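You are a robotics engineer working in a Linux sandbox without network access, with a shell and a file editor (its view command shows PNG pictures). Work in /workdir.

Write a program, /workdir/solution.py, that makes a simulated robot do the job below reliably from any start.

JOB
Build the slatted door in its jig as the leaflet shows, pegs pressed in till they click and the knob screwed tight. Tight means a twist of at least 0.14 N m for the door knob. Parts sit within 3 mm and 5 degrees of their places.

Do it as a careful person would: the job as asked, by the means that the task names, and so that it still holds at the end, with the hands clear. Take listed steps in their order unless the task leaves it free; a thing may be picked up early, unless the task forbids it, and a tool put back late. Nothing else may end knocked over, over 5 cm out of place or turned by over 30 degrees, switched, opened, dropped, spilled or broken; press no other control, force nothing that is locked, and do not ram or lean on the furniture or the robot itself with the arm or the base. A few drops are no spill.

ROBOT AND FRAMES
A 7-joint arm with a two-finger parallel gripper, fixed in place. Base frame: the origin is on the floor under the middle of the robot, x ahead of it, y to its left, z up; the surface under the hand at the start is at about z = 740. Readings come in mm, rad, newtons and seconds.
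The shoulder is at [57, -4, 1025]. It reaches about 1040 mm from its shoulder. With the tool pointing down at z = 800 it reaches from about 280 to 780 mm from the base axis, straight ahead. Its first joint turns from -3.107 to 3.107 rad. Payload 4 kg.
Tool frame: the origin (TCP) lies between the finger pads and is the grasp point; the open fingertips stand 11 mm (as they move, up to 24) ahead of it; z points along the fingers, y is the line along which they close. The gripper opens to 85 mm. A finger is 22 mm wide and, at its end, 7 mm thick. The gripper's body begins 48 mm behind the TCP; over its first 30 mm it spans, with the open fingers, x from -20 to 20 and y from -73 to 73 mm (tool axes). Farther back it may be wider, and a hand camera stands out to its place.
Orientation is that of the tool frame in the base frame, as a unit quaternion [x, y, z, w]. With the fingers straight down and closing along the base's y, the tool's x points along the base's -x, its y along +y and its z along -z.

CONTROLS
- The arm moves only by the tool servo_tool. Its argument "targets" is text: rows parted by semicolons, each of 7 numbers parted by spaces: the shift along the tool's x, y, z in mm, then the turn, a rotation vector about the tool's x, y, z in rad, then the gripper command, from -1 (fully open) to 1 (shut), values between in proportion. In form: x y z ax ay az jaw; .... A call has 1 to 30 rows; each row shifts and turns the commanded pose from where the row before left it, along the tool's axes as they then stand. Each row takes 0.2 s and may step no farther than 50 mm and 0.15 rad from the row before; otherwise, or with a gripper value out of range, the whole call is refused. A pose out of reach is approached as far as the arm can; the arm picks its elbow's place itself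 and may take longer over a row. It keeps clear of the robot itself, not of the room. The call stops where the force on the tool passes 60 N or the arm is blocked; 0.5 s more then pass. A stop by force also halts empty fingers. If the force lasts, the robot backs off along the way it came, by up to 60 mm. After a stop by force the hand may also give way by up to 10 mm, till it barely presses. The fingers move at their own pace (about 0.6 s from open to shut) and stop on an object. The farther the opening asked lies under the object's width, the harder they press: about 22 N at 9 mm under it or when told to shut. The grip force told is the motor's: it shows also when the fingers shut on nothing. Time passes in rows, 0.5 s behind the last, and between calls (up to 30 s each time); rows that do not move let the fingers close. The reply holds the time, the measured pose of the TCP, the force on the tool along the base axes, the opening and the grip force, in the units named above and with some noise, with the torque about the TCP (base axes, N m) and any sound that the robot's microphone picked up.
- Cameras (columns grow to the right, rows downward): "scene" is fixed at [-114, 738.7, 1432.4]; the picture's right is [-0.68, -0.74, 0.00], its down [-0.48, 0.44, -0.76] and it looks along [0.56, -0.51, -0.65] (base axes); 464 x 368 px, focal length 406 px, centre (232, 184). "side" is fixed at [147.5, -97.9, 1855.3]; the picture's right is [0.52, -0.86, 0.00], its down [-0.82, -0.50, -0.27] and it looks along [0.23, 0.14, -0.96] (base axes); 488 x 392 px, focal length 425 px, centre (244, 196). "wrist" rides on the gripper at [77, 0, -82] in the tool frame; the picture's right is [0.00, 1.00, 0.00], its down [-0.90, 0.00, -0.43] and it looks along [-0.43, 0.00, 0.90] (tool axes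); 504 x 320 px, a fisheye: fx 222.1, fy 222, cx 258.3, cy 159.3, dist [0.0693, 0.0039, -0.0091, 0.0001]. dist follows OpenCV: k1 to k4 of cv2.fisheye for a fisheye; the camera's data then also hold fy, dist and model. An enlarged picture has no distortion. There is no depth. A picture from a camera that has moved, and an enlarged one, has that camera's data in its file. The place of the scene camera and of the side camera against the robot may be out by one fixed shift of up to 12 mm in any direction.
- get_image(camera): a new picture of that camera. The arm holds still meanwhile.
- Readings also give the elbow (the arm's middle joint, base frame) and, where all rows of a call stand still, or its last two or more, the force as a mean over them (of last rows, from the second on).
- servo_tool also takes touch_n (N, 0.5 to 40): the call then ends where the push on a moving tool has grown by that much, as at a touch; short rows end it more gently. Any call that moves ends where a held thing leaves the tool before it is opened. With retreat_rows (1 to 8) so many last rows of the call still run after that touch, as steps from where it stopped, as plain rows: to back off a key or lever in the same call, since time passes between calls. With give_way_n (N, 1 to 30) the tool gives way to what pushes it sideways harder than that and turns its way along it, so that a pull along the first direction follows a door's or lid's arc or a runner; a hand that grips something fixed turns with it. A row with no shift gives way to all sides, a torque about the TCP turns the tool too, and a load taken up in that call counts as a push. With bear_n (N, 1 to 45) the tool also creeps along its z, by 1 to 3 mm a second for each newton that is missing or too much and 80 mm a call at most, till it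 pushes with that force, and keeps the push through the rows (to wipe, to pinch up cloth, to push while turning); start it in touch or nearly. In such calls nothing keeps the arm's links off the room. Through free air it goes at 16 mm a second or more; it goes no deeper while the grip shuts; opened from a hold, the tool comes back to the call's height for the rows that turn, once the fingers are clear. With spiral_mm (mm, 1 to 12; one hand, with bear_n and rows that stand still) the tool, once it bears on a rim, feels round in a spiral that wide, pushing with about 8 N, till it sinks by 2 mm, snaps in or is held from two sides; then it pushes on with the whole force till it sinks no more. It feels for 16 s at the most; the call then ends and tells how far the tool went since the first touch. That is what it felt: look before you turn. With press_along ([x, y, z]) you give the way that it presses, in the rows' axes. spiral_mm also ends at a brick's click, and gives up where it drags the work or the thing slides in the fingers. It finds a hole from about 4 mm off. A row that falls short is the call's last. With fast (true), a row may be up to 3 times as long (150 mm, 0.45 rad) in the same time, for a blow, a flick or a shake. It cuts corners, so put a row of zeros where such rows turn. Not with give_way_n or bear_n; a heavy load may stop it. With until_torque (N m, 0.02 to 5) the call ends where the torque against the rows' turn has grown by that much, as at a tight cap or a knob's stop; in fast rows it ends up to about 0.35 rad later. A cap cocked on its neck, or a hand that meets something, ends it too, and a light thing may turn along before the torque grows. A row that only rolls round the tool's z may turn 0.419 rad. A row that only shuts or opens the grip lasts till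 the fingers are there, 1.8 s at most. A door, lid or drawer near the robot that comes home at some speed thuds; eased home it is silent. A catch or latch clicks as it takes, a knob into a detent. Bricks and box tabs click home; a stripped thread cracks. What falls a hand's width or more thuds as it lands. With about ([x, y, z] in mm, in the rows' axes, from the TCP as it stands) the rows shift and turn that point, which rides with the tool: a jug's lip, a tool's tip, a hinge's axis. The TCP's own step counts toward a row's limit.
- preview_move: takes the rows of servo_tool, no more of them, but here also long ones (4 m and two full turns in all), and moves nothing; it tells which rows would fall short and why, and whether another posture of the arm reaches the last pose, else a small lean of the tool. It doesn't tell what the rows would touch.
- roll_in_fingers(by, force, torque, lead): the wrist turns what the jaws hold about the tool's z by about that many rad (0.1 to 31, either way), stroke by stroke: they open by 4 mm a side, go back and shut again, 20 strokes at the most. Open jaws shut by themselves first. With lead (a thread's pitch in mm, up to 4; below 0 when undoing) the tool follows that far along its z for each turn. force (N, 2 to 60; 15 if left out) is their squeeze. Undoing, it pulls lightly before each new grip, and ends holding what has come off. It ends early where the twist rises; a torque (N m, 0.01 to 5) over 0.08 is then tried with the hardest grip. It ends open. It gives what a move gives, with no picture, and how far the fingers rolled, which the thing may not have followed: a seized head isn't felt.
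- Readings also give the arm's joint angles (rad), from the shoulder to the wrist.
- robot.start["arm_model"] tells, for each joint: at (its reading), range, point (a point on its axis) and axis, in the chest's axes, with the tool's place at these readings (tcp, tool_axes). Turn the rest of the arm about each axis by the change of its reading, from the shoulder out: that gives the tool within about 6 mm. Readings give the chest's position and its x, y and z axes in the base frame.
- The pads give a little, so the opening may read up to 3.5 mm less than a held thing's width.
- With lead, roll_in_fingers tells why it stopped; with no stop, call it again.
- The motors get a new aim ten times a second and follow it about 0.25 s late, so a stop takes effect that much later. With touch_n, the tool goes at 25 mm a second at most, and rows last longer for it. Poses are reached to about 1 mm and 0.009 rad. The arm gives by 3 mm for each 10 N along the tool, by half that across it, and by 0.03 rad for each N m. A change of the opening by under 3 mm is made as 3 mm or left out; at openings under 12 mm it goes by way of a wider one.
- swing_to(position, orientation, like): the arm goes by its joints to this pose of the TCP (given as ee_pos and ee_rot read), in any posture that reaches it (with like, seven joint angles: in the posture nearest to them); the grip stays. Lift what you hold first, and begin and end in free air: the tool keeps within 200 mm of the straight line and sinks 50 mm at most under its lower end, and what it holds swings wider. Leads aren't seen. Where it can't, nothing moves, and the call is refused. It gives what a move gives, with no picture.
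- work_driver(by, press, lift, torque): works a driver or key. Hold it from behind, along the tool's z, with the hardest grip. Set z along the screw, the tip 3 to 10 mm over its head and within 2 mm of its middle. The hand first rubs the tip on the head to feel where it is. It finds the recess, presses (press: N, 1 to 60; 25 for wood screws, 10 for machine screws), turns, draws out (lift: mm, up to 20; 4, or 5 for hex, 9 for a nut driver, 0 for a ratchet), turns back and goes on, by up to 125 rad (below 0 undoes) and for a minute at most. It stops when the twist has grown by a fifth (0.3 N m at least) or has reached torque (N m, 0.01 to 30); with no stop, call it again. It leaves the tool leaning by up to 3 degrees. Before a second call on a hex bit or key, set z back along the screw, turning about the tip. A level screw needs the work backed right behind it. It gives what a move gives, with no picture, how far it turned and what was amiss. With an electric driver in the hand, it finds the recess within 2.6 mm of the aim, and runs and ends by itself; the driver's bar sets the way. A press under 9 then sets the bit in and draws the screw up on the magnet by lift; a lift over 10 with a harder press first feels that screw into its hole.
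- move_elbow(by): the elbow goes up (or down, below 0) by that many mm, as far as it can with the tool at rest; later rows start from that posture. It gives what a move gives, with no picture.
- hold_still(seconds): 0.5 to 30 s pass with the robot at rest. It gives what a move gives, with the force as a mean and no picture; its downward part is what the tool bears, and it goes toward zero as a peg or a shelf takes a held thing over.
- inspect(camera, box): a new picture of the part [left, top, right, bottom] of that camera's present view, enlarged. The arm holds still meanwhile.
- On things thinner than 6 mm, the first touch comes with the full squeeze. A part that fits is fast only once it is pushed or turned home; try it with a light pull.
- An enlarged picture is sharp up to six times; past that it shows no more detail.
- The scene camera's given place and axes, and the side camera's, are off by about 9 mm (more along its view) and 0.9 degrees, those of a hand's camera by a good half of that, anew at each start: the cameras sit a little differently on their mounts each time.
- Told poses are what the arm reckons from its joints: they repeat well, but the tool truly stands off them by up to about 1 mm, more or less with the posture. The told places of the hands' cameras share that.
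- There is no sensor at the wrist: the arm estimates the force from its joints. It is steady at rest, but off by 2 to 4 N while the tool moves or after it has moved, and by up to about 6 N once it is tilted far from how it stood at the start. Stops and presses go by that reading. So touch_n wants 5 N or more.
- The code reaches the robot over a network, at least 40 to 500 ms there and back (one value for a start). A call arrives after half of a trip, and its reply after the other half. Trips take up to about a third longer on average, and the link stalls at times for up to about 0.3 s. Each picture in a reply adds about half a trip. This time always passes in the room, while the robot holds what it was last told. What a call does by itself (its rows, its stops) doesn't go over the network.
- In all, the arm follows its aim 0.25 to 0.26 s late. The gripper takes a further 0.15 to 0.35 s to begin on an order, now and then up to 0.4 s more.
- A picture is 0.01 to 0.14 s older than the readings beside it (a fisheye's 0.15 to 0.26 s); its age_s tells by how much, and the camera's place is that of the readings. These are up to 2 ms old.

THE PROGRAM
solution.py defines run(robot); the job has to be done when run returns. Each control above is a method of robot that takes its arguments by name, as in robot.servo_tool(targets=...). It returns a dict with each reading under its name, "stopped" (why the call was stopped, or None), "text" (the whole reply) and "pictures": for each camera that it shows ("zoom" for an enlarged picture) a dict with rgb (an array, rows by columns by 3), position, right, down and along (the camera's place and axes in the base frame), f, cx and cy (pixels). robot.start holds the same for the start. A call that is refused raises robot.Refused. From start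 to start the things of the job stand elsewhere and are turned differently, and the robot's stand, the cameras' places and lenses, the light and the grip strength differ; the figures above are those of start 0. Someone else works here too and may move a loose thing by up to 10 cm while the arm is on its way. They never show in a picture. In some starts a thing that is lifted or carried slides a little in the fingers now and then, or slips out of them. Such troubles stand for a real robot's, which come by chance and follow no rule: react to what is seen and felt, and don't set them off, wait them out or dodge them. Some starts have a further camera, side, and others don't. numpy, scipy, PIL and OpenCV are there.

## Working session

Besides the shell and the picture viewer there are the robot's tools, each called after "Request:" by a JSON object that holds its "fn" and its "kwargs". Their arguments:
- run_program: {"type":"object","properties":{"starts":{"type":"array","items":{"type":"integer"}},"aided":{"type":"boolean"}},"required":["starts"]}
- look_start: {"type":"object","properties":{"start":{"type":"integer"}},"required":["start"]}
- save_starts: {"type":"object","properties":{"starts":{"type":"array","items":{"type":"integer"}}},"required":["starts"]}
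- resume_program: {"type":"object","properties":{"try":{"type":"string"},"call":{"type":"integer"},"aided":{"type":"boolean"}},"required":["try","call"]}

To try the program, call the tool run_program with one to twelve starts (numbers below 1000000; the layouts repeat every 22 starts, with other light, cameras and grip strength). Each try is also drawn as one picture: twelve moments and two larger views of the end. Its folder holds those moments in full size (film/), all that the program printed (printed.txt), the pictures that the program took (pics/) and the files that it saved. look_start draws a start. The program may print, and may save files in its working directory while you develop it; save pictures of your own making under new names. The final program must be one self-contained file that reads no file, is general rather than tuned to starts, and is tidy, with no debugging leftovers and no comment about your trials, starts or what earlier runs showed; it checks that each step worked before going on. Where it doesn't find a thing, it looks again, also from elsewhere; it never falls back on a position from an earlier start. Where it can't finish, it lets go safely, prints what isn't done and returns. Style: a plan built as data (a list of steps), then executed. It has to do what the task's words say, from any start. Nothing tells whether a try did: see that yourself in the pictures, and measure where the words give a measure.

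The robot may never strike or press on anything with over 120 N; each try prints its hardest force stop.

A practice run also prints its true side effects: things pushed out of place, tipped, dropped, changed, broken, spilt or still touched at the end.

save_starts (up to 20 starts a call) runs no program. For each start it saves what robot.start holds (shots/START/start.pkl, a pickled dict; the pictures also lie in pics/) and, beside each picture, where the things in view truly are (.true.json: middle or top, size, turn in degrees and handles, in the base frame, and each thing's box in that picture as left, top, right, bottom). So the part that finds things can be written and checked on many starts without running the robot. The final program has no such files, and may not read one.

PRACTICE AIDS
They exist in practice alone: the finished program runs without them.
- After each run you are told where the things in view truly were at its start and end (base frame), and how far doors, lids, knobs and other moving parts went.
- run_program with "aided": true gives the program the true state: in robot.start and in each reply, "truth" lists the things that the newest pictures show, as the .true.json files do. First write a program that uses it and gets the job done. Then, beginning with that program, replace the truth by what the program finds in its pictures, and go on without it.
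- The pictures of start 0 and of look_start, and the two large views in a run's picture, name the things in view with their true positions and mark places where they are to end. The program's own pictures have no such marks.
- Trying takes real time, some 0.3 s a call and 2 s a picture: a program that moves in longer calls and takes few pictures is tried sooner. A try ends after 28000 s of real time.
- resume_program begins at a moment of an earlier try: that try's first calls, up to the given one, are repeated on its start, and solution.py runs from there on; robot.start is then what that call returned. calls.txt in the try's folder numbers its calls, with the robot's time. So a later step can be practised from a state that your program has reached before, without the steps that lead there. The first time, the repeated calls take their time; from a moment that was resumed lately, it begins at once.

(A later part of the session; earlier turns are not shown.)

Request:
{"fn": "run_program", "kwargs": {"starts": [36,18,41,26,30,22,24,25,29,38], "aided": true}}

```text
start 36: the program ran to its end; ended at 2509 s after 1173 calls; force stops 0; side effects: none; picture: runs/024_start36/film.png
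truly, at the start (base frame, mm): knob stile middle [436.0, 225.0, 761.0], turned 1.0 degrees; hinge stile middle [425.0, 308.0, 760.0], turned 0.0 degrees; narrow door rail middle [374.0, 385.0, 755.0], turned -92.0 degrees; wide door rail middle [391.0, 542.0, 755.0], turned 83.0 degrees; door slat middle [536.0, -207.0, 762.0], turned -94.0 degrees; door slat middle [533.0, -242.0, 762.0], turned -94.0 degrees; door slat middle [531.0, -277.0, 762.0], turned -90.0 degrees; door slat middle [528.0, -312.0, 762.0], turned -90.0 degrees; door slat middle [525.0, -347.0, 762.0], turned -90.0 degrees; door slat middle [523.0, -382.0, 762.0], turned -90.0 degrees; door slat middle [520.0, -417.0, 762.0], turned -91.0 degrees; cover strip middle [366.0, -300.0, 745.0], turned 64.0 degrees; cover strip middle [377.0, -530.0, 745.0], turned -149.0 degrees; walnut peg middle [682.0, 323.0, 747.0], turned 48.0 degrees; walnut peg middle [759.0, 248.0, 747.0], turned -28.0 degrees; walnut peg middle [445.0, 472.0, 747.0], turned 16.0 degrees
truly, at the end (base frame, mm): knob stile middle [346.0, -5.0, 773.0], turned -90.0 degrees; hinge stile middle [523.0, -5.0, 772.0], turned -90.0 degrees; narrow door rail middle [433.0, 116.0, 767.0], turned -90.0 degrees; wide door rail middle [433.0, -121.0, 767.0], turned 90.0 degrees; door slat middle [536.0, -207.0, 762.0], turned -94.0 degrees; door slat middle [533.0, -242.0, 762.0], turned -94.0 degrees; door slat middle [531.0, -277.0, 762.0], turned -90.0 degrees; door slat middle [528.0, -312.0, 762.0], turned -90.0 degrees; door slat middle [525.0, -347.0, 762.0], turned -90.0 degrees; door slat middle [523.0, -382.0, 762.0], turned -90.0 degrees; door slat middle [520.0, -417.0, 762.0], turned -91.0 degrees; cover strip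 middle [366.0, -300.0, 745.0], turned 64.0 degrees; cover strip middle [377.0, -530.0, 745.0], turned -149.0 degrees; walnut peg middle [520.0, -121.0, 774.0], turned -109.0 degrees; walnut peg middle [429.0, -61.0, 764.0], turned 69.0 degrees; walnut peg middle [520.0, 116.0, 774.0], turned -38.0 degrees
DROPPED NARROW_RAIL 0.80 [435. 131. 838.]
lay the narrow rail: test drop
press in peg 2: the part slipped out of the fingers
DROPPED PEG 0.55 [538. 365. 822.]
press in peg 4: test drop
DROPPED PEG 0.84 [415. -87. 839.]
press in peg 4: test drop
press in peg 4: no such part is to be seen
press in peg 4: no such part is to be seen
press in peg 4: no such part is to be seen
press in peg 4: no such part is to be seen
press in peg 4: no such part is to be seen
press in peg 4: no such part is to be seen
Not done: press in peg 4; take the frame as one piece; put in slat 1; put in slat 2; put in slat 3; put in slat 4; put in slat 5; put in slat 6; put in slat 7; pin on the hinge side's cover strip; pin on the knob side's cover strip; screw on the knob

start 18: the program ran to its end; ended at 786 s after 399 calls; force stops 0; side effects: none; picture: runs/024_start18/film.png
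truly, at the start (base frame, mm): knob stile middle [412.0, 80.0, 760.0], turned 0.0 degrees; hinge stile middle [476.0, 192.0, 760.0], turned -1.0 degrees; narrow door rail middle [433.0, 272.0, 755.0], turned -90.0 degrees; wide door rail middle [451.0, 416.0, 755.0], turned -37.0 degrees; door slat middle [512.0, -315.0, 762.0], turned -107.0 degrees; door slat middle [509.0, -350.0, 762.0], turned -107.0 degrees; door slat middle [506.0, -385.0, 762.0], turned -94.0 degrees; door slat middle [503.0, -419.0, 762.0], turned -94.0 degrees; door slat middle [500.0, -454.0, 762.0], turned -141.0 degrees; door slat middle [497.0, -489.0, 762.0], turned -157.0 degrees; door slat middle [494.0, -524.0, 762.0], turned -157.0 degrees; cover strip middle [431.0, -629.0, 745.0], turned -148.0 degrees; cover strip middle [338.0, -373.0, 745.0], turned 102.0 degrees; walnut peg middle [700.0, 72.0, 747.0], turned 48.0 degrees; walnut peg middle [746.0, 141.0, 747.0], turned 142.0 degrees; walnut peg middle [637.0, -6.0, 747.0], turned -13.0 degrees
truly, at the end (base frame, mm): knob stile middle [396.0, -105.0, 773.0], turned -90.0 degrees; hinge stile middle [573.0, -105.0, 772.0], turned -90.0 degrees; narrow door rail middle [483.0, 16.0, 767.0], turned -90.0 degrees; wide door rail middle [483.0, -221.0, 767.0], turned -90.0 degrees; door slat middle [483.0, -22.0, 769.0], turned 90.0 degrees; door slat middle [483.0, -48.0, 769.0], turned 90.0 degrees; door slat middle [483.0, -74.0, 769.0], turned 90.0 degrees; door slat middle [483.0, -100.0, 769.0], turned 90.0 degrees; door slat middle [484.0, -126.0, 769.0], turned 90.0 degrees; door slat middle [484.0, -152.0, 769.0], turned 90.0 degrees; door slat middle [483.0, -178.0, 769.0], turned 90.0 degrees; cover strip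 middle [431.0, -629.0, 745.0], turned -148.0 degrees; cover strip middle [561.0, -100.0, 787.0], turned 90.0 degrees; walnut peg middle [396.0, 16.0, 774.0], turned -10.0 degrees; walnut peg middle [396.0, -221.0, 774.0], turned 4.0 degrees; walnut peg middle [570.0, -221.0, 774.0], turned -158.0 degrees
DROPPED STRIP 0.17 [ 368. -354.  836.]
pin on the hinge side's cover strip: test drop
pin on the knob side's cover strip: no such part can be reached
pin on the knob side's cover strip: no such part can be reached
pin on the knob side's cover strip: no such part can be reached
pin on the knob side's cover strip: no such part can be reached
pin on the knob side's cover strip: no such part can be reached
pin on the knob side's cover strip: no such part can be reached
pin on the knob side's cover strip: no such part can be reached
pin on the knob side's cover strip: no such part can be reached
Not done: pin on the knob side's cover strip; screw on the knob

start 41: the program ran to its end; ended at 1327 s after 542 calls; force stops 0; side effects: none; picture: runs/024_start41/film.png
truly, at the start (base frame, mm): knob stile middle [469.0, -87.0, 761.0], turned -48.0 degrees; hinge stile middle [560.0, -59.0, 760.0], turned -45.0 degrees; narrow door rail middle [560.0, 49.0, 755.0], turned -135.0 degrees; wide door rail middle [622.0, 81.0, 755.0], turned -135.0 degrees; door slat middle [139.0, -400.0, 762.0], turned -142.0 degrees; door slat middle [127.0, -433.0, 762.0], turned -142.0 degrees; door slat middle [115.0, -466.0, 762.0], turned -142.0 degrees; door slat middle [104.0, -499.0, 762.0], turned -142.0 degrees; door slat middle [92.0, -532.0, 762.0], turned -142.0 degrees; door slat middle [80.0, -565.0, 762.0], turned -142.0 degrees; door slat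 middle [69.0, -598.0, 762.0], turned -142.0 degrees; cover strip middle [-91.0, -568.0, 745.0], turned -30.0 degrees; cover strip middle [229.0, -152.0, 745.0], turned -147.0 degrees; walnut peg middle [614.0, -205.0, 747.0], turned 77.0 degrees; walnut peg middle [738.0, 111.0, 747.0], turned 95.0 degrees; walnut peg middle [688.0, 128.0, 747.0], turned 98.0 degrees
truly, at the end (base frame, mm): knob stile middle [276.0, -213.0, 772.0], turned -135.0 degrees; hinge stile middle [402.0, -338.0, 771.0], turned -135.0 degrees; narrow door rail middle [423.0, -189.0, 767.0], turned -135.0 degrees; wide door rail middle [256.0, -356.0, 767.0], turned 45.0 degrees; door slat middle [396.0, -216.0, 769.0], turned 45.0 degrees; door slat middle [378.0, -234.0, 769.0], turned 45.0 degrees; door slat middle [360.0, -252.0, 769.0], turned 45.0 degrees; door slat middle [341.0, -271.0, 769.0], turned 45.0 degrees; door slat middle [323.0, -289.0, 769.0], turned 45.0 degrees; door slat middle [304.0, -308.0, 769.0], turned 45.0 degrees; door slat middle [286.0, -326.0, 769.0], turned 45.0 degrees; cover strip middle [287.0, -217.0, 787.0], turned -135.0 degrees; cover strip middle [396.0, -326.0, 787.0], turned -135.0 degrees; walnut peg middle [318.0, -418.0, 774.0], turned -162.0 degrees; walnut peg middle [195.0, -295.0, 774.0], turned -59.0 degrees; walnut peg middle [362.0, -127.0, 774.0], turned -33.0 degrees
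press in peg 2: the arm stopped short (stopped in row 8: the held thing left the tool; the commanded pose is now the measured one)
DROPPED SLAT 0.56 [ 201. -458.  847.]
put in slat 7: test drop
DROPPED STRIP 0.41 [ 292. -210.  838.]
pin on the hinge side's cover strip: test drop
DROPPED STRIP 0.73 [ 446. -253.  836.]
pin on the hinge side's cover strip: test drop
The door is built.

start 26: the program ran to its end; ended at 1404 s after 569 calls; force stops 0; side effects: none; picture: runs/024_start26/film.png
truly, at the start (base frame, mm): knob stile middle [548.0, 123.0, 761.0], turned -3.0 degrees; hinge stile middle [473.0, 201.0, 760.0], turned 0.0 degrees; narrow door rail middle [409.0, 298.0, 755.0], turned -88.0 degrees; wide door rail middle [438.0, 377.0, 755.0], turned -87.0 degrees; door slat middle [552.0, -315.0, 762.0], turned -158.0 degrees; door slat middle [555.0, -350.0, 762.0], turned -158.0 degrees; door slat middle [557.0, -385.0, 762.0], turned -157.0 degrees; door slat middle [560.0, -420.0, 762.0], turned -157.0 degrees; door slat middle [563.0, -455.0, 762.0], turned -157.0 degrees; door slat middle [565.0, -490.0, 762.0], turned -157.0 degrees; door slat middle [568.0, -525.0, 762.0], turned -157.0 degrees; cover strip middle [582.0, -614.0, 745.0], turned 5.0 degrees; cover strip middle [440.0, -449.0, 745.0], turned 93.0 degrees; walnut peg middle [586.0, 451.0, 747.0], turned 131.0 degrees; walnut peg middle [623.0, 421.0, 747.0], turned 147.0 degrees; walnut peg middle [786.0, 279.0, 747.0], turned -94.0 degrees
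truly, at the end (base frame, mm): knob stile middle [396.0, -104.0, 772.0], turned -90.0 degrees; hinge stile middle [573.0, -104.0, 772.0], turned -90.0 degrees; narrow door rail middle [483.0, 16.0, 767.0], turned -90.0 degrees; wide door rail middle [483.0, -220.0, 767.0], turned 90.0 degrees; door slat middle [483.0, -22.0, 769.0], turned 90.0 degrees; door slat middle [483.0, -48.0, 769.0], turned 90.0 degrees; door slat middle [483.0, -74.0, 769.0], turned 90.0 degrees; door slat middle [483.0, -100.0, 769.0], turned 90.0 degrees; door slat middle [483.0, -126.0, 769.0], turned 90.0 degrees; door slat middle [483.0, -152.0, 769.0], turned 90.0 degrees; door slat middle [483.0, -178.0, 769.0], turned -90.0 degrees; cover strip middle [406.0, -99.0, 787.0], turned 90.0 degrees; cover strip middle [560.0, -100.0, 787.0], turned 90.0 degrees; walnut peg middle [396.0, 17.0, 774.0], turned 127.0 degrees; walnut peg middle [570.0, 17.0, 774.0], turned -40.0 degrees; walnut peg middle [570.0, -220.0, 774.0], turned -103.0 degrees
DROPPED NARROW_RAIL 0.48 [470. 160. 835.]
lay the narrow rail: test drop
DROPPED WIDE_RAIL 0.48 [559.  88. 871.]
lay the wide rail: test drop
DROPPED PEG 0.57 [535. 171. 841.]
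press in peg 1: test drop
DROPPED SLAT 0.24 [ 547. -261.  879.]
put in slat 1: test drop
put in slat 7: the arm stopped short (stopped in row 6: the held thing left the tool; the commanded pose is now the measured one)
The door is built.

start 30: the program ran to its end; ended at 1279 s after 530 calls; force stops 0; side effects: none; picture: runs/024_start30/film.png
truly, at the start (base frame, mm): knob stile middle [611.0, 215.0, 760.0], turned -1.0 degrees; hinge stile middle [470.0, 292.0, 760.0], turned 0.0 degrees; narrow door rail middle [446.0, 380.0, 755.0], turned -90.0 degrees; wide door rail middle [412.0, 526.0, 755.0], turned 63.0 degrees; door slat middle [544.0, -225.0, 762.0], turned -158.0 degrees; door slat middle [549.0, -259.0, 762.0], turned -158.0 degrees; door slat middle [554.0, -294.0, 762.0], turned -157.0 degrees; door slat middle [560.0, -328.0, 762.0], turned -157.0 degrees; door slat middle [565.0, -363.0, 762.0], turned -157.0 degrees; door slat middle [570.0, -398.0, 762.0], turned -157.0 degrees; door slat middle [576.0, -432.0, 762.0], turned -157.0 degrees; cover strip middle [320.0, -208.0, 745.0], turned -89.0 degrees; cover strip middle [398.0, -318.0, 745.0], turned -107.0 degrees; walnut peg middle [699.0, 301.0, 747.0], turned 142.0 degrees; walnut peg middle [640.0, 321.0, 747.0], turned 170.0 degrees; walnut peg middle [625.0, 560.0, 747.0], turned 113.0 degrees
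truly, at the end (base frame, mm): knob stile middle [396.0, -5.0, 772.0], turned -90.0 degrees; hinge stile middle [573.0, -5.0, 772.0], turned -90.0 degrees; narrow door rail middle [483.0, 116.0, 767.0], turned -90.0 degrees; wide door rail middle [483.0, -121.0, 767.0], turned -90.0 degrees; door slat middle [483.0, 78.0, 769.0], turned 90.0 degrees; door slat middle [483.0, 52.0, 769.0], turned 90.0 degrees; door slat middle [483.0, 26.0, 769.0], turned 90.0 degrees; door slat middle [483.0, 0.0, 769.0], turned 90.0 degrees; door slat middle [483.0, -26.0, 769.0], turned 90.0 degrees; door slat middle [483.0, -52.0, 769.0], turned 90.0 degrees; door slat middle [483.0, -78.0, 769.0], turned 90.0 degrees; cover strip middle [560.0, 0.0, 787.0], turned -90.0 degrees; cover strip middle [406.0, 0.0, 787.0], turned 90.0 degrees; walnut peg middle [397.0, -121.0, 774.0], turned 1.0 degrees; walnut peg middle [396.0, 116.0, 774.0], turned -17.0 degrees; walnut peg middle [570.0, 116.0, 774.0], turned -106.0 degrees
DROPPED HINGE_STILE 0.51 [550. 128. 830.]
lay the hinge stile: test drop
DROPPED WIDE_RAIL 0.65 [553.  46. 870.]
lay the wide rail: test drop
DROPPED WIDE_RAIL 1.00 [ 482. -121.  836.]
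lay the wide rail: test drop
DROPPED WIDE_RAIL 0.49 [ 481. -121.  837.]
lay the wide rail: test drop
The door is built.

start 22: the program ran to its end; ended at 1177 s after 483 calls; force stops 0; side effects: none; picture: runs/024_start22/film.png
truly, at the start (base frame, mm): knob stile middle [430.0, 265.0, 761.0], turned -3.0 degrees; hinge stile middle [410.0, 340.0, 760.0], turned -2.0 degrees; narrow door rail middle [359.0, 413.0, 755.0], turned -91.0 degrees; wide door rail middle [374.0, 535.0, 755.0], turned -118.0 degrees; door slat middle [630.0, -135.0, 762.0], turned -92.0 degrees; door slat middle [630.0, -170.0, 762.0], turned -92.0 degrees; door slat middle [631.0, -205.0, 762.0], turned -89.0 degrees; door slat middle [632.0, -240.0, 762.0], turned -89.0 degrees; door slat middle [632.0, -275.0, 762.0], turned -89.0 degrees; door slat middle [633.0, -310.0, 762.0], turned -89.0 degrees; door slat middle [633.0, -345.0, 762.0], turned -90.0 degrees; cover strip middle [335.0, -232.0, 745.0], turned -86.0 degrees; cover strip middle [407.0, -256.0, 745.0], turned -84.0 degrees; walnut peg middle [706.0, 504.0, 747.0], turned 60.0 degrees; walnut peg middle [683.0, 550.0, 747.0], turned -8.0 degrees; walnut peg middle [648.0, 373.0, 747.0], turned -135.0 degrees
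truly, at the end (base frame, mm): knob stile middle [346.0, 45.0, 772.0], turned -90.0 degrees; hinge stile middle [523.0, 45.0, 772.0], turned -90.0 degrees; narrow door rail middle [433.0, 166.0, 767.0], turned -90.0 degrees; wide door rail middle [433.0, -71.0, 767.0], turned -90.0 degrees; door slat middle [433.0, 128.0, 769.0], turned 90.0 degrees; door slat middle [433.0, 102.0, 769.0], turned 90.0 degrees; door slat middle [433.0, 76.0, 769.0], turned 90.0 degrees; door slat middle [433.0, 50.0, 769.0], turned 90.0 degrees; door slat middle [433.0, 24.0, 769.0], turned 90.0 degrees; door slat middle [433.0, -2.0, 769.0], turned 90.0 degrees; door slat middle [433.0, -28.0, 769.0], turned 90.0 degrees; cover strip middle [510.0, 50.0, 787.0], turned -90.0 degrees; cover strip middle [356.0, 50.0, 787.0], turned 90.0 degrees; walnut peg middle [346.0, 166.0, 774.0], turned 12.0 degrees; walnut peg middle [346.0, -71.0, 774.0], turned 94.0 degrees; walnut peg middle [520.0, -71.0, 774.0], turned 78.0 degrees
DROPPED WIDE_RAIL 0.33 [488. 344. 872.]
lay the wide rail: test drop
DROPPED PEG 0.98 [346. 342. 796.]
press in peg 3: test drop
press in peg 4: the fingers did not close on the part
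The door is built.

start 24: the program ran to its end; ended at 1294 s after 474 calls; force stops 0; side effects: none; picture: runs/024_start24/film.png
truly, at the start (base frame, mm): knob stile middle [461.0, 115.0, 761.0], turned -3.0 degrees; hinge stile middle [457.0, 206.0, 759.0], turned -179.0 degrees; narrow door rail middle [423.0, 279.0, 755.0], turned -91.0 degrees; wide door rail middle [432.0, 376.0, 755.0], turned 74.0 degrees; door slat middle [577.0, -346.0, 762.0], turned -140.0 degrees; door slat middle [588.0, -379.0, 762.0], turned -140.0 degrees; door slat middle [598.0, -413.0, 762.0], turned -140.0 degrees; door slat middle [608.0, -446.0, 762.0], turned -140.0 degrees; door slat middle [619.0, -479.0, 762.0], turned -140.0 degrees; door slat middle [629.0, -513.0, 762.0], turned -140.0 degrees; door slat middle [639.0, -546.0, 762.0], turned -140.0 degrees; cover strip middle [381.0, -440.0, 745.0], turned -83.0 degrees; cover strip middle [443.0, -430.0, 745.0], turned -83.0 degrees; walnut peg middle [796.0, 214.0, 747.0], turned 26.0 degrees; walnut peg middle [681.0, 3.0, 747.0], turned -112.0 degrees; walnut peg middle [724.0, 84.0, 747.0], turned 125.0 degrees
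truly, at the end (base frame, mm): knob stile middle [396.0, -105.0, 772.0], turned -90.0 degrees; hinge stile middle [573.0, -105.0, 772.0], turned -90.0 degrees; narrow door rail middle [483.0, 16.0, 767.0], turned -90.0 degrees; wide door rail middle [483.0, -221.0, 767.0], turned 90.0 degrees; door slat middle [483.0, -22.0, 769.0], turned 90.0 degrees; door slat middle [483.0, -48.0, 769.0], turned 90.0 degrees; door slat middle [483.0, -74.0, 769.0], turned 90.0 degrees; door slat middle [483.0, -100.0, 769.0], turned 90.0 degrees; door slat middle [483.0, -126.0, 769.0], turned 90.0 degrees; door slat middle [483.0, -152.0, 769.0], turned 90.0 degrees; door slat middle [483.0, -178.0, 769.0], turned 90.0 degrees; cover strip middle [560.0, -100.0, 787.0], turned -90.0 degrees; cover strip middle [406.0, -100.0, 787.0], turned 90.0 degrees; walnut peg middle [570.0, -221.0, 774.0], turned -105.0 degrees; walnut peg middle [396.0, 16.0, 774.0], turned -11.0 degrees; walnut peg middle [397.0, -221.0, 774.0], turned -106.0 degrees
DROPPED KNOB_STILE 0.35 [454.  29. 830.]
lay the knob stile: test drop
press in peg 3: the arm stopped short (stopped in row 7: the held thing left the tool; the commanded pose is now the measured one)
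JAM
DROPPED KNOB 0.37 [ 444. -415.  838.]
screw on the knob: test drop
The door is built.

start 25: the program ran to its end; ended at 1327 s after 530 calls; force stops 0; side effects: none; picture: runs/024_start25/film.png
truly, at the start (base frame, mm): knob stile middle [490.0, 175.0, 761.0], turned -4.0 degrees; hinge stile middle [473.0, 251.0, 760.0], turned 0.0 degrees; narrow door rail middle [424.0, 322.0, 755.0], turned -88.0 degrees; wide door rail middle [480.0, 483.0, 755.0], turned 111.0 degrees; door slat middle [610.0, -296.0, 762.0], turned -158.0 degrees; door slat middle [611.0, -331.0, 762.0], turned -158.0 degrees; door slat middle [611.0, -366.0, 762.0], turned -157.0 degrees; door slat middle [611.0, -401.0, 762.0], turned -157.0 degrees; door slat middle [612.0, -436.0, 762.0], turned -157.0 degrees; door slat middle [612.0, -471.0, 762.0], turned -157.0 degrees; door slat middle [613.0, -506.0, 762.0], turned -157.0 degrees; cover strip middle [335.0, -480.0, 745.0], turned 108.0 degrees; cover strip middle [308.0, -265.0, 745.0], turned -96.0 degrees; walnut peg middle [747.0, 372.0, 747.0], turned -2.0 degrees; walnut peg middle [666.0, 295.0, 747.0], turned 69.0 degrees; walnut peg middle [648.0, 458.0, 747.0], turned 31.0 degrees
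truly, at the end (base frame, mm): knob stile middle [396.0, -54.0, 772.0], turned -90.0 degrees; hinge stile middle [573.0, -55.0, 771.0], turned -90.0 degrees; narrow door rail middle [483.0, 66.0, 767.0], turned -90.0 degrees; wide door rail middle [483.0, -171.0, 767.0], turned 90.0 degrees; door slat middle [483.0, 28.0, 769.0], turned 90.0 degrees; door slat middle [483.0, 2.0, 769.0], turned 90.0 degrees; door slat middle [483.0, -24.0, 769.0], turned 90.0 degrees; door slat middle [483.0, -50.0, 769.0], turned 90.0 degrees; door slat middle [483.0, -76.0, 769.0], turned 90.0 degrees; door slat middle [483.0, -102.0, 769.0], turned 90.0 degrees; door slat middle [483.0, -128.0, 769.0], turned 90.0 degrees; cover strip middle [406.0, -49.0, 787.0], turned 90.0 degrees; cover strip middle [560.0, -50.0, 787.0], turned -90.0 degrees; walnut peg middle [396.0, -170.0, 774.0], turned -58.0 degrees; walnut peg middle [570.0, 66.0, 774.0], turned 119.0 degrees; walnut peg middle [570.0, -171.0, 774.0], turned 78.0 degrees
DROPPED NARROW_RAIL 0.79 [483.  81. 837.]
lay the narrow rail: test drop
DROPPED NARROW_RAIL 0.37 [456. 211. 879.]
lay the narrow rail: test drop
DROPPED PEG 0.77 [594.  94. 838.]
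press in peg 2: test drop
JAM
put in slat 5: the part did not go in as it was held
DROPPED STRIP 0.96 [559. -51. 838.]
pin on the hinge side's cover strip: test drop
pin on the knob side's cover strip: the arm stopped short (stopped in row 5: the held thing left the tool; the commanded pose is now the measured one)
The door is built.

start 29: the program ran to its end; ended at 1256 s after 501 calls; force stops 0; side effects: none; picture: runs/024_start29/film.png
truly, at the start (base frame, mm): knob stile middle [577.0, 259.0, 761.0], turned 0.0 degrees; hinge stile middle [526.0, 329.0, 760.0], turned -1.0 degrees; narrow door rail middle [527.0, 397.0, 755.0], turned -88.0 degrees; wide door rail middle [519.0, 496.0, 755.0], turned -84.0 degrees; door slat middle [722.0, -168.0, 762.0], turned -76.0 degrees; door slat middle [711.0, -201.0, 762.0], turned -76.0 degrees; door slat middle [701.0, -235.0, 762.0], turned -76.0 degrees; door slat middle [691.0, -268.0, 762.0], turned -76.0 degrees; door slat middle [680.0, -302.0, 762.0], turned -76.0 degrees; door slat middle [670.0, -335.0, 762.0], turned -76.0 degrees; door slat middle [660.0, -369.0, 762.0], turned -73.0 degrees; cover strip middle [634.0, -488.0, 745.0], turned 5.0 degrees; cover strip middle [502.0, -251.0, 745.0], turned -116.0 degrees; walnut peg middle [627.0, 612.0, 747.0], turned 76.0 degrees; walnut peg middle [743.0, 195.0, 748.0], turned 3.0 degrees; walnut peg middle [809.0, 425.0, 747.0], turned 36.0 degrees
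truly, at the end (base frame, mm): knob stile middle [496.0, 45.0, 772.0], turned -90.0 degrees; hinge stile middle [673.0, 46.0, 771.0], turned -90.0 degrees; narrow door rail middle [583.0, 166.0, 767.0], turned -90.0 degrees; wide door rail middle [583.0, -71.0, 767.0], turned 90.0 degrees; door slat middle [583.0, 50.0, 769.0], turned 90.0 degrees; door slat middle [583.0, 128.0, 769.0], turned -90.0 degrees; door slat middle [583.0, 102.0, 769.0], turned 90.0 degrees; door slat middle [583.0, 76.0, 769.0], turned 90.0 degrees; door slat middle [583.0, 24.0, 769.0], turned 90.0 degrees; door slat middle [583.0, -2.0, 769.0], turned 90.0 degrees; door slat middle [583.0, -28.0, 769.0], turned 90.0 degrees; cover strip middle [506.0, 50.0, 787.0], turned -90.0 degrees; cover strip middle [660.0, 51.0, 787.0], turned 90.0 degrees; walnut peg middle [496.0, 166.0, 774.0], turned -48.0 degrees; walnut peg middle [670.0, -70.0, 774.0], turned -126.0 degrees; walnut peg middle [670.0, 167.0, 774.0], turned -78.0 degrees
DROPPED PEG 0.87 [456. 326. 843.]
press in peg 3: test drop
DROPPED SLAT 0.52 [641.  -9. 845.]
put in slat 1: test drop
JAM
put in slat 2: the part did not go in as it was held
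put in slat 7: the part did not go in as it was held
put in slat 7: the part did not go in as it was held
DROPPED STRIP 0.23 [ 532. -219.  836.]
pin on the hinge side's cover strip: test drop
The door is built.

start 38: the program ran to its end; ended at 1230 s after 505 calls; force stops 0; side effects: none; picture: runs/024_start38/film.png
truly, at the start (base frame, mm): knob stile middle [194.0, 479.0, 761.0], turned 43.0 degrees; hinge stile middle [181.0, 583.0, 760.0], turned 45.0 degrees; narrow door rail middle [61.0, 572.0, 755.0], turned -39.0 degrees; wide door rail middle [-4.0, 686.0, 755.0], turned 106.0 degrees; door slat middle [585.0, 297.0, 762.0], turned -46.0 degrees; door slat middle [609.0, 272.0, 762.0], turned -46.0 degrees; door slat middle [634.0, 247.0, 762.0], turned -43.0 degrees; door slat middle [658.0, 222.0, 762.0], turned -43.0 degrees; door slat middle [683.0, 197.0, 762.0], turned -43.0 degrees; door slat middle [707.0, 171.0, 762.0], turned -94.0 degrees; door slat middle [731.0, 146.0, 762.0], turned -112.0 degrees; cover strip middle [495.0, 66.0, 745.0], turned -66.0 degrees; cover strip middle [566.0, 132.0, 745.0], turned -35.0 degrees; walnut peg middle [311.0, 610.0, 747.0], turned 140.0 degrees; walnut peg middle [373.0, 783.0, 747.0], turned 59.0 degrees; walnut peg middle [179.0, 865.0, 747.0], turned 132.0 degrees
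truly, at the end (base frame, mm): knob stile middle [319.0, 312.0, 772.0], turned -45.0 degrees; hinge stile middle [444.0, 437.0, 771.0], turned -45.0 degrees; narrow door rail middle [295.0, 459.0, 767.0], turned -45.0 degrees; wide door rail middle [463.0, 292.0, 767.0], turned 135.0 degrees; door slat middle [322.0, 432.0, 769.0], turned 135.0 degrees; door slat middle [340.0, 414.0, 769.0], turned -45.0 degrees; door slat middle [359.0, 395.0, 769.0], turned 135.0 degrees; door slat middle [377.0, 377.0, 769.0], turned 135.0 degrees; door slat middle [395.0, 358.0, 769.0], turned 135.0 degrees; door slat middle [414.0, 340.0, 769.0], turned 135.0 degrees; door slat middle [432.0, 322.0, 769.0], turned 135.0 degrees; cover strip middle [432.0, 431.0, 787.0], turned 135.0 degrees; cover strip middle [322.0, 323.0, 787.0], turned 135.0 degrees; walnut peg middle [524.0, 353.0, 774.0], turned -48.0 degrees; walnut peg middle [233.0, 397.0, 774.0], turned -26.0 degrees; walnut peg middle [357.0, 520.0, 774.0], turned -34.0 degrees
DROPPED SLAT 0.23 [564. 304. 880.]
put in slat 2: test drop
JAM
put in slat 5: the part did not go in as it was held
DROPPED STRIP 0.91 [438. 416. 834.]
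pin on the hinge side's cover strip: test drop
DROPPED STRIP 0.80 [446. 411. 842.]
pin on the hinge side's cover strip: test drop
The door is built.
```

```bash
cd /workdir; grep "END real" runs/024*/log.txt
```

```text
runs/024_start18/log.txt:   END real 1114
runs/024_start22/log.txt:   END real 2083
runs/024_start24/log.txt:   END real 2182
runs/024_start25/log.txt:   END real 2356
runs/024_start26/log.txt:   END real 2371
runs/024_start29/log.txt:   END real 2279
runs/024_start30/log.txt:   END real 2194
runs/024_start36/log.txt:   END real 2916
runs/024_start38/log.txt:   END real 2166
runs/024_start41/log.txt:   END real 2197
```

```bash
cd /workdir; ls; ls dev dev/src; wc -l dev/src/*.py; ls tries 2>/dev/null | tail -15
```

```text
__pycache__
dev
pics
runs
shots
solution.py
start0
v
dev:
build.sh
c_try.py
c_vision_020.py
cal0.npy
cal0.py
core.py
dd.py
debug_tail.py
dims.py
e1.py
e2.py
e3.py
e4.py
e5.py
fall0.pkl
fall1.pkl
k1.py
k2.py
k3.py
k4.py
k5.py
k6.py
k7.py
k8.py
lib0.py
lint.py
m.py
mont.py
old_g_job.py
ortho.py
p1.py
p10.py
p2.py
p3.py
p4.py
p5.py
p6.py
p7.py
p8.py
p9.py
q1.py
q10.py
q11.py
q12.py
q2.py
q3.py
q4.py
q5.py
q6.py
q7.py
q8.py
q9.py
s0.pkl
src
src_018
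t1.py
t2.py
t3.py
t4.py
t_drop.py
t_knob.py
t_land.py
t_run.py
t_spiral.py
t_survey.py
t_trouble.py
t_wind.py
u1.py
u2.py
u3.py
u4.py
u5.py
u6.py
u7.py
u8.py
u9.py
w1.py
w2.py
w3.py
w4.py
w5.py
w6.py
w7.py
w8.py
x_base.py

dev/src:
a_geom.py
b_shapes.py
c_vision.py
d_find.py
e_arm.py
f_bench.py
g_grips.py
h_job.py
   91 dev/src/a_geom.py
  196 dev/src/b_shapes.py
  184 dev/src/c_vision.py
  224 dev/src/d_find.py
  197 dev/src/e_arm.py
  324 dev/src/f_bench.py
  194 dev/src/g_grips.py
  433 dev/src/h_job.py
 1843 total
```

```bash
cd /workdir; cat dev/src/a_geom.py dev/src/b_shapes.py
```

```text
"""Builds the slatted door in its jig.

Every thing on the table has a model made of convex pieces.  The wrist camera is calibrated against
the fingers and the parts, and the models are fitted to the edges in its pictures.  The same models
tell which grips and ways are clear.  The job itself is the list PLAN near the end of this file.
Lengths are in mm, angles in rad and forces in N.
"""
from collections import namedtuple
from functools import lru_cache
from itertools import cycle, product

import cv2
import numpy as np
from scipy.spatial import ConvexHull
from scipy.spatial.transform import Rotation

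# ---------------------------------------------------------------- geometry

UP = np.array([0.0, 0.0, 1.0])
TABLE = 740.0
HALF_TURNS, ANY_TURN = (0, np.pi), np.arange(12) * np.pi / 6


def unit(v):
    return v / np.maximum(np.linalg.norm(v, axis=-1, keepdims=True), 1e-9)


def dot(a, b):
    return (a * b).sum(-1)


def wrap(angle):
    return (angle + np.pi) % (2 * np.pi) - np.pi


def frame(position=(0, 0, 0), axes=np.eye(3)):
    pose = np.eye(4)
    pose[:3, :3], pose[:3, 3] = axes, position
    return pose


def shift(x=0.0, y=0.0, z=0.0):
    return frame((x, y, z))


def turn(x=0.0, y=0.0, z=0.0):
    return frame(axes=Rotation.from_rotvec([x, y, z]).as_matrix())


def inverse(pose):
    return frame(-pose[:3, :3].T @ pose[:3, 3], pose[:3, :3].T)


def carry(pose, points):
    return np.asarray(points, float) @ pose[:3, :3].T + pose[:3, 3]


def to_pose(motion):
    return shift(*motion[:3]) @ turn(*motion[3:])


def to_motion(pose):
    return np.r_[pose[:3, 3], Rotation.from_matrix(pose[:3, :3]).as_rotvec()]


def apart(a, b):
    """The distance and the angle between two poses."""
    motion = to_motion(inverse(a) @ b)
    return np.linalg.norm(motion[:3]), np.linalg.norm(motion[3:])


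def alike(a, b, distance, angle):
    return bool(np.less(apart(a, b), (distance, angle)).all())


def between(a, b, share):
    return a @ to_pose(to_motion(inverse(a) @ b) * share)


def heading(pose):
    return np.arctan2(pose[1, 0], pose[0, 0])


def flat(x, y, z, yaw):
    return shift(x, y, z) @ turn(z=yaw)


def raised(pose, by):
    return shift(z=by) @ pose


# ---------------------------------------------------------------- models of the things

# Mixes of red, green and blue in which a thing is brighter than what lies around it.
PALE, BROWN, WALNUT, DARK = (0.5, 0.5, 0), (1.3, -0.9, 0), (1.2, -1.2, 0), (-0.35, -0.45, -0.2)
RUDDY, ANY_TONE = "the ratio of red to green", "any change of colour"


def box(xs, ys, zs):
    return np.array(list(product(xs, ys, zs)), float)


def lathe(profile, at=(0, 0, 0), sides=24):
    """A solid round the z axis, from pairs of height and radius."""
    angles = np.arange(sides) * 2 * np.pi / sides
    return np.array([(r * np.cos(a), r * np.sin(a), z) for z, r in profile for a in angles]) + at


def dome(z, radius, height):
    return [(z + height * (1 - share ** 2), radius * share) for share in (1, 0.85, 0.68, 0.5, 0.3, 0.1)]


class Shape:
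    """Convex pieces, with samples along their edges; plain pieces only hide and obstruct."""

    def __init__(self, pieces, plain=(), holes=(), tone=PALE, spacing=3.0, rest=np.eye(4)):
        self.pieces, self.plain, self.holes, self.tone, self.rest = pieces, plain, holes, tone, rest
        hulls = [ConvexHull(piece) for piece in (*pieces, *plain)]
        planes = [np.unique(hull.equations.round(5), axis=0) for hull in hulls]
        self.planes = np.vstack(planes)
        self.firsts = np.cumsum([0] + [len(p) for p in planes[:-1]])
        self.corners = np.vstack([hull.points[hull.vertices] for hull in hulls])
        self.low, self.high = self.corners.min(0), self.corners.max(0)
        self.middle, self.radius = (self.low + self.high) / 2, np.linalg.norm(self.high - self.low) / 2
        edges = [self.open_edges(hull, spacing) for hull in hulls]
        outline, _, first, second = np.vstack(edges).transpose(1, 0, 2)
        cell = np.where(np.linalg.norm(outline, axis=1, keepdims=True) < 60, 4, 12)
        sparse = np.unique(np.c_[outline // cell, cell], axis=0, return_index=True)[1]
        self.outline, self.core = outline[sparse], (outline - 3 * unit(first + second))[sparse]
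        self.edges = np.vstack(edges[:len(pieces)] + [self.rim(*hole) for hole in holes])

    def open_edges(self, hull, spacing):
        """Rows of point, direction and the two face normals, where no other piece covers the edge."""
        rows = []
        for i, k in product(range(len(hull.simplices)), range(3)):
            j = hull.neighbors[i, k]
            first, second = hull.equations[[i, j], :3]
            if j > i and first @ second < 0.9999:
                a, b = hull.points[np.delete(hull.simplices[i], k)]
                count = max(1, round(np.linalg.norm(b - a) / spacing))
                rows += [(a + (b - a) * (n + 0.5) / count, unit(b - a), first, second) for n in range(count)]
        rows = np.array(rows)
        points, _, first, second = rows.transpose(1, 0, 2)
        for face, other in ((first, second), (second, first)):
            rows[self.gap(points + 0.1 * face - 0.2 * self.outward(face, other)) < 0, 1] = 0
        return rows[rows[:, 1].any(1)]

    @staticmethod
    def rim(x, y, z, radius):
        """The edge between a hole's chamfer and its bore."""
        angles = np.arange(20) * np.pi / 10
        out = np.c_[np.cos(angles), np.sin(angles), 0 * angles]
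        return np.stack([(x, y, z - 1.2) + radius * out, np.cross(UP, out), unit(UP - 0.5 * out), -out], 1)

    @staticmethod
    def outward(face, other):
        """The direction in a face that leads out over its edge with the other face."""
        return unit(other - dot(face, other)[:, None] * face)

    def gap(self, points):
        """How far the points lie outside the shape, at the least."""
        heights = points @ self.planes[:, :3].T + self.planes[:, 3]
        return np.maximum.reduceat(heights, self.firsts, axis=-1).min(-1)

    def hides(self, eye, points):
        start = self.planes[:, :3] @ eye + self.planes[:, 3]
        rise = (points - eye) @ self.planes[:, :3].T + 1e-9
        meet = -start / rise
        enter = np.maximum.reduceat(np.where(rise < 0, meet, 0), self.firsts, axis=1)
        leave = np.minimum.reduceat(np.where(rise > 0, meet, 1), self.firsts, axis=1)
        return ((enter > 0) & (enter < np.minimum(leave, 1))).any(1)


# The door's frame has x along the stiles, y from the knob side to the hinge side and z up from the jig's floor.
THICKNESS = 30.0
STILE_Y, NARROW_X, WIDE_X = 87.0, -121.0, 116.0
MIDDLE_X, SLAT_PITCH, SLAT_Z, SLANT = -5.0, 26.15, 17.5, np.radians(50)
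PIN_X, PIN_Y, STUD_Y = 66.0, 10.0, -12.0
JIG_FLOOR, FENCE, RACK_FLOOR = 12.0, 10.0, 8.0


def stile_shape(side):
    """A stile with its grooves toward side * y."""
    def groove(k, z):
        return MIDDLE_X + k * SLAT_PITCH + (z - SLAT_Z) / np.tan(SLANT)

    half = 3.5 / np.sin(SLANT)
    teeth = [np.array([(x, side * y, z) for y in (14, 22) for z in (7, THICKNESS)
                       for x in (groove(k, z) + half if k > -4 else -101, groove(k + 1, z) - half if k < 3 else 91)])
             for k in range(-4, 4)]
    body = [box((-101, 91), (-22 * side, 14 * side), (7, THICKNESS)), box((-101, 91), (-22, 22), (0, 7)),
            box((-141, -101), (-22, 22), (0, 15)), box((91, 141), (-22, 22), (0, 15))]
    metal = [lathe(((30, 2.6), (39, 2.6)), (MIDDLE_X + x, side * PIN_Y, 0), 6) for x in (-PIN_X, PIN_X)]
    if side > 0:
        metal.append(lathe(((30, 3.2), (41, 3.2)), (MIDDLE_X, STUD_Y, 0), 6))
    else:
        metal += [box(xs, (22, 28), (14, 31.5)) for xs in ((-85, -45), (44, 84))]
    return Shape(body + teeth, metal, [(x, 0, 15, 5.2) for x in (NARROW_X, WIDE_X)])


def rail_shape(width):
    ys = (-width / 2, width / 2)
    return Shape([box((-109, 109), ys, (15, THICKNESS)), box((-64.7, 64.7), ys, (0, 15))],
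                 holes=[(x, 0, THICKNESS, 5.2) for x in (-STILE_Y, STILE_Y)])


def jig_shape():
    fences = [box((142 * s, 158.4 * s), (-130, 130), (0, FENCE)) for s in (-1, 1)]
    fences += [box((-142, 142), (110 * s, 130 * s), (0, FENCE)) for s in (-1, 1)]
    board, panel = box((-158.4, 158.4), (-130, 130), (-JIG_FLOOR, 0)), box((-99.5, 89.5), (-63.5, 63.5), (0, 4))
    return Shape(fences, [board, panel], tone=BROWN, spacing=4.0, rest=shift(z=JIG_FLOOR))


def joined(places):
    """One shape from several, each at its place."""
    return Shape([carry(pose, piece) for shape, pose in places.items() for piece in shape.pieces],
                 [carry(pose, piece) for shape, pose in places.items() for piece in shape.plain])


@lru_cache(maxsize=None)
def hand_shape(opening):
    """The gripper in the tool's frame, its bulky parts with a margin; the pads' facings are matched."""
    inner, tip = opening / 2, tip_length(opening)
    outline = ((11, 37.5), (11, 6), (10.2, 3.4), (8.2, 1.2), (5.5, 0.5))
    facings, links = [], []
    for s in (-1, 1):
        facings.append(np.vstack([box((-x, x), (s * inner, s * (inner + 1.4)), (tip - back,)) for x, back in outline]))
        links.append(np.vstack([box((-x, x), (s * (inner + 1.6), s * (inner + 7)), (tip - back,)) for x, back in outline]))
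        links.append(np.vstack([box((-7.5, 7.5), (s * (inner + 7), s * (inner + out)), (tip - back,))
                                for back, out in ((6, 9), (10, 13), (34, 15))]))
        links.append(np.vstack([box((-14, 14), (s * (inner + 5), s * (inner + 20)), (tip - 34,)),
                                box((-19.5, 19.5), (s * (inner + 1), s * (inner + 34)), (tip - 48,)),
                                box((-19.5, 19.5), (s * 10, s * max(66, inner + 31)), (-60, -85))]))
    palm = [box((-20, 20), (-40, 40), (-48, -80)), lathe(((-68, 42), (-150, 46)), sides=12)]
    wrist = lathe(((-150, 52), (-360, 56)), sides=12)
    fittings = [carry(shift(83, 0, -94) @ turn(y=-0.44), box(*[(-19, 19)] * 3)), box((35, 80), (-14, 14), (-98, -138)),
                box((35, 84), (-52, 52), (-138, -188)), box((-62, -35), (-26, 26), (-112, -160))]
    return Shape(facings, links + palm + [wrist] + fittings, tone=DARK, spacing=1.5)


def tip_length(opening):
    """How far the fingertips stand ahead of the tool's origin."""
    return np.sqrt(57.5 ** 2 - (opening / 2 - 5.6) ** 2) - 33.0


KNOB_STILE, HINGE_STILE = stile_shape(1), stile_shape(-1)
NARROW_RAIL, WIDE_RAIL = rail_shape(40), rail_shape(50)
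SLAT = Shape([box((-72.5, 72.5), (-3, 3), (-14, 14))], spacing=2.0, rest=shift(z=RACK_FLOOR + 14))
STRIP = Shape([box((-95, 95), (-12, 12), (0, 10))], holes=[(x, 0, 10, 2.8) for x in (-PIN_X, PIN_X)])
# A peg's origin is the middle of its head's round wall, and its z runs from the tip to the head.
PEG = Shape([lathe(((-4, 8.8), (4, 8.8), (6.6, 5.7))), lathe(((-29.6, 3), (-26.3, 5), (-4, 5)))],
            tone=WALNUT, spacing=1.5, rest=shift(z=9.35) @ turn(y=np.radians(-80.3)))
KNOB = Shape([lathe(((0, 9), (16, 9))), lathe([(16, 15), *dome(25, 15, 3.5)])], tone=WALNUT, spacing=1.5)
BLOCK = Shape([box((-46.5, 46.5), (-41, 41), (0, 20))], holes=[(x, y, 20, 5.2) for x in (-24, 24) for y in (-22, 22)])
RACK = Shape([box((-122, 122), (-41, 41), (0, 18))], tone=BROWN)
LEAFLET = Shape([np.array([(x, y, z) for x in (-211, 211) for y, z in ((0, 0), (151, 260), (195, 0))])], spacing=8.0)
JIG = jig_shape()
FRAME_PLACES = {KNOB_STILE: shift(y=-STILE_Y), HINGE_STILE: shift(y=STILE_Y),
                NARROW_RAIL: flat(NARROW_X, 0, 0, np.pi / 2), WIDE_RAIL: flat(WIDE_X, 0, 0, -np.pi / 2)}
FRAME = joined(FRAME_PLACES)


class Body:
    """A thing, its pose (in the tool's frame while it is held) and its play along and about the guiding axes."""

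    def __init__(self, shape, pose, play=(20, 20, 0.5, 0.002, 0.002, 0.2), held=False, guide=np.eye(3)):
        self.shape, self.pose, self.tone, self.guide = shape, pose, shape.tone, guide
        self.play, self.held, self.built, self.fallen, self.width = play, held, False, False, None

    def at(self, tool):
        return tool @ self.pose if self.held else self.pose

    def double(self):
        """A like body, to try a fit on."""
        other = Body(self.shape, self.pose, self.play)
        other.tone = self.tone
        return other

    def settle(self, pose):
        """From now on the body counts as built in, with little play about this pose."""
        self.pose, self.built, self.fallen, self.play = pose, True, False, SEATED

    @property
    def centre(self):
        return carry(self.pose, self.shape.middle)
```

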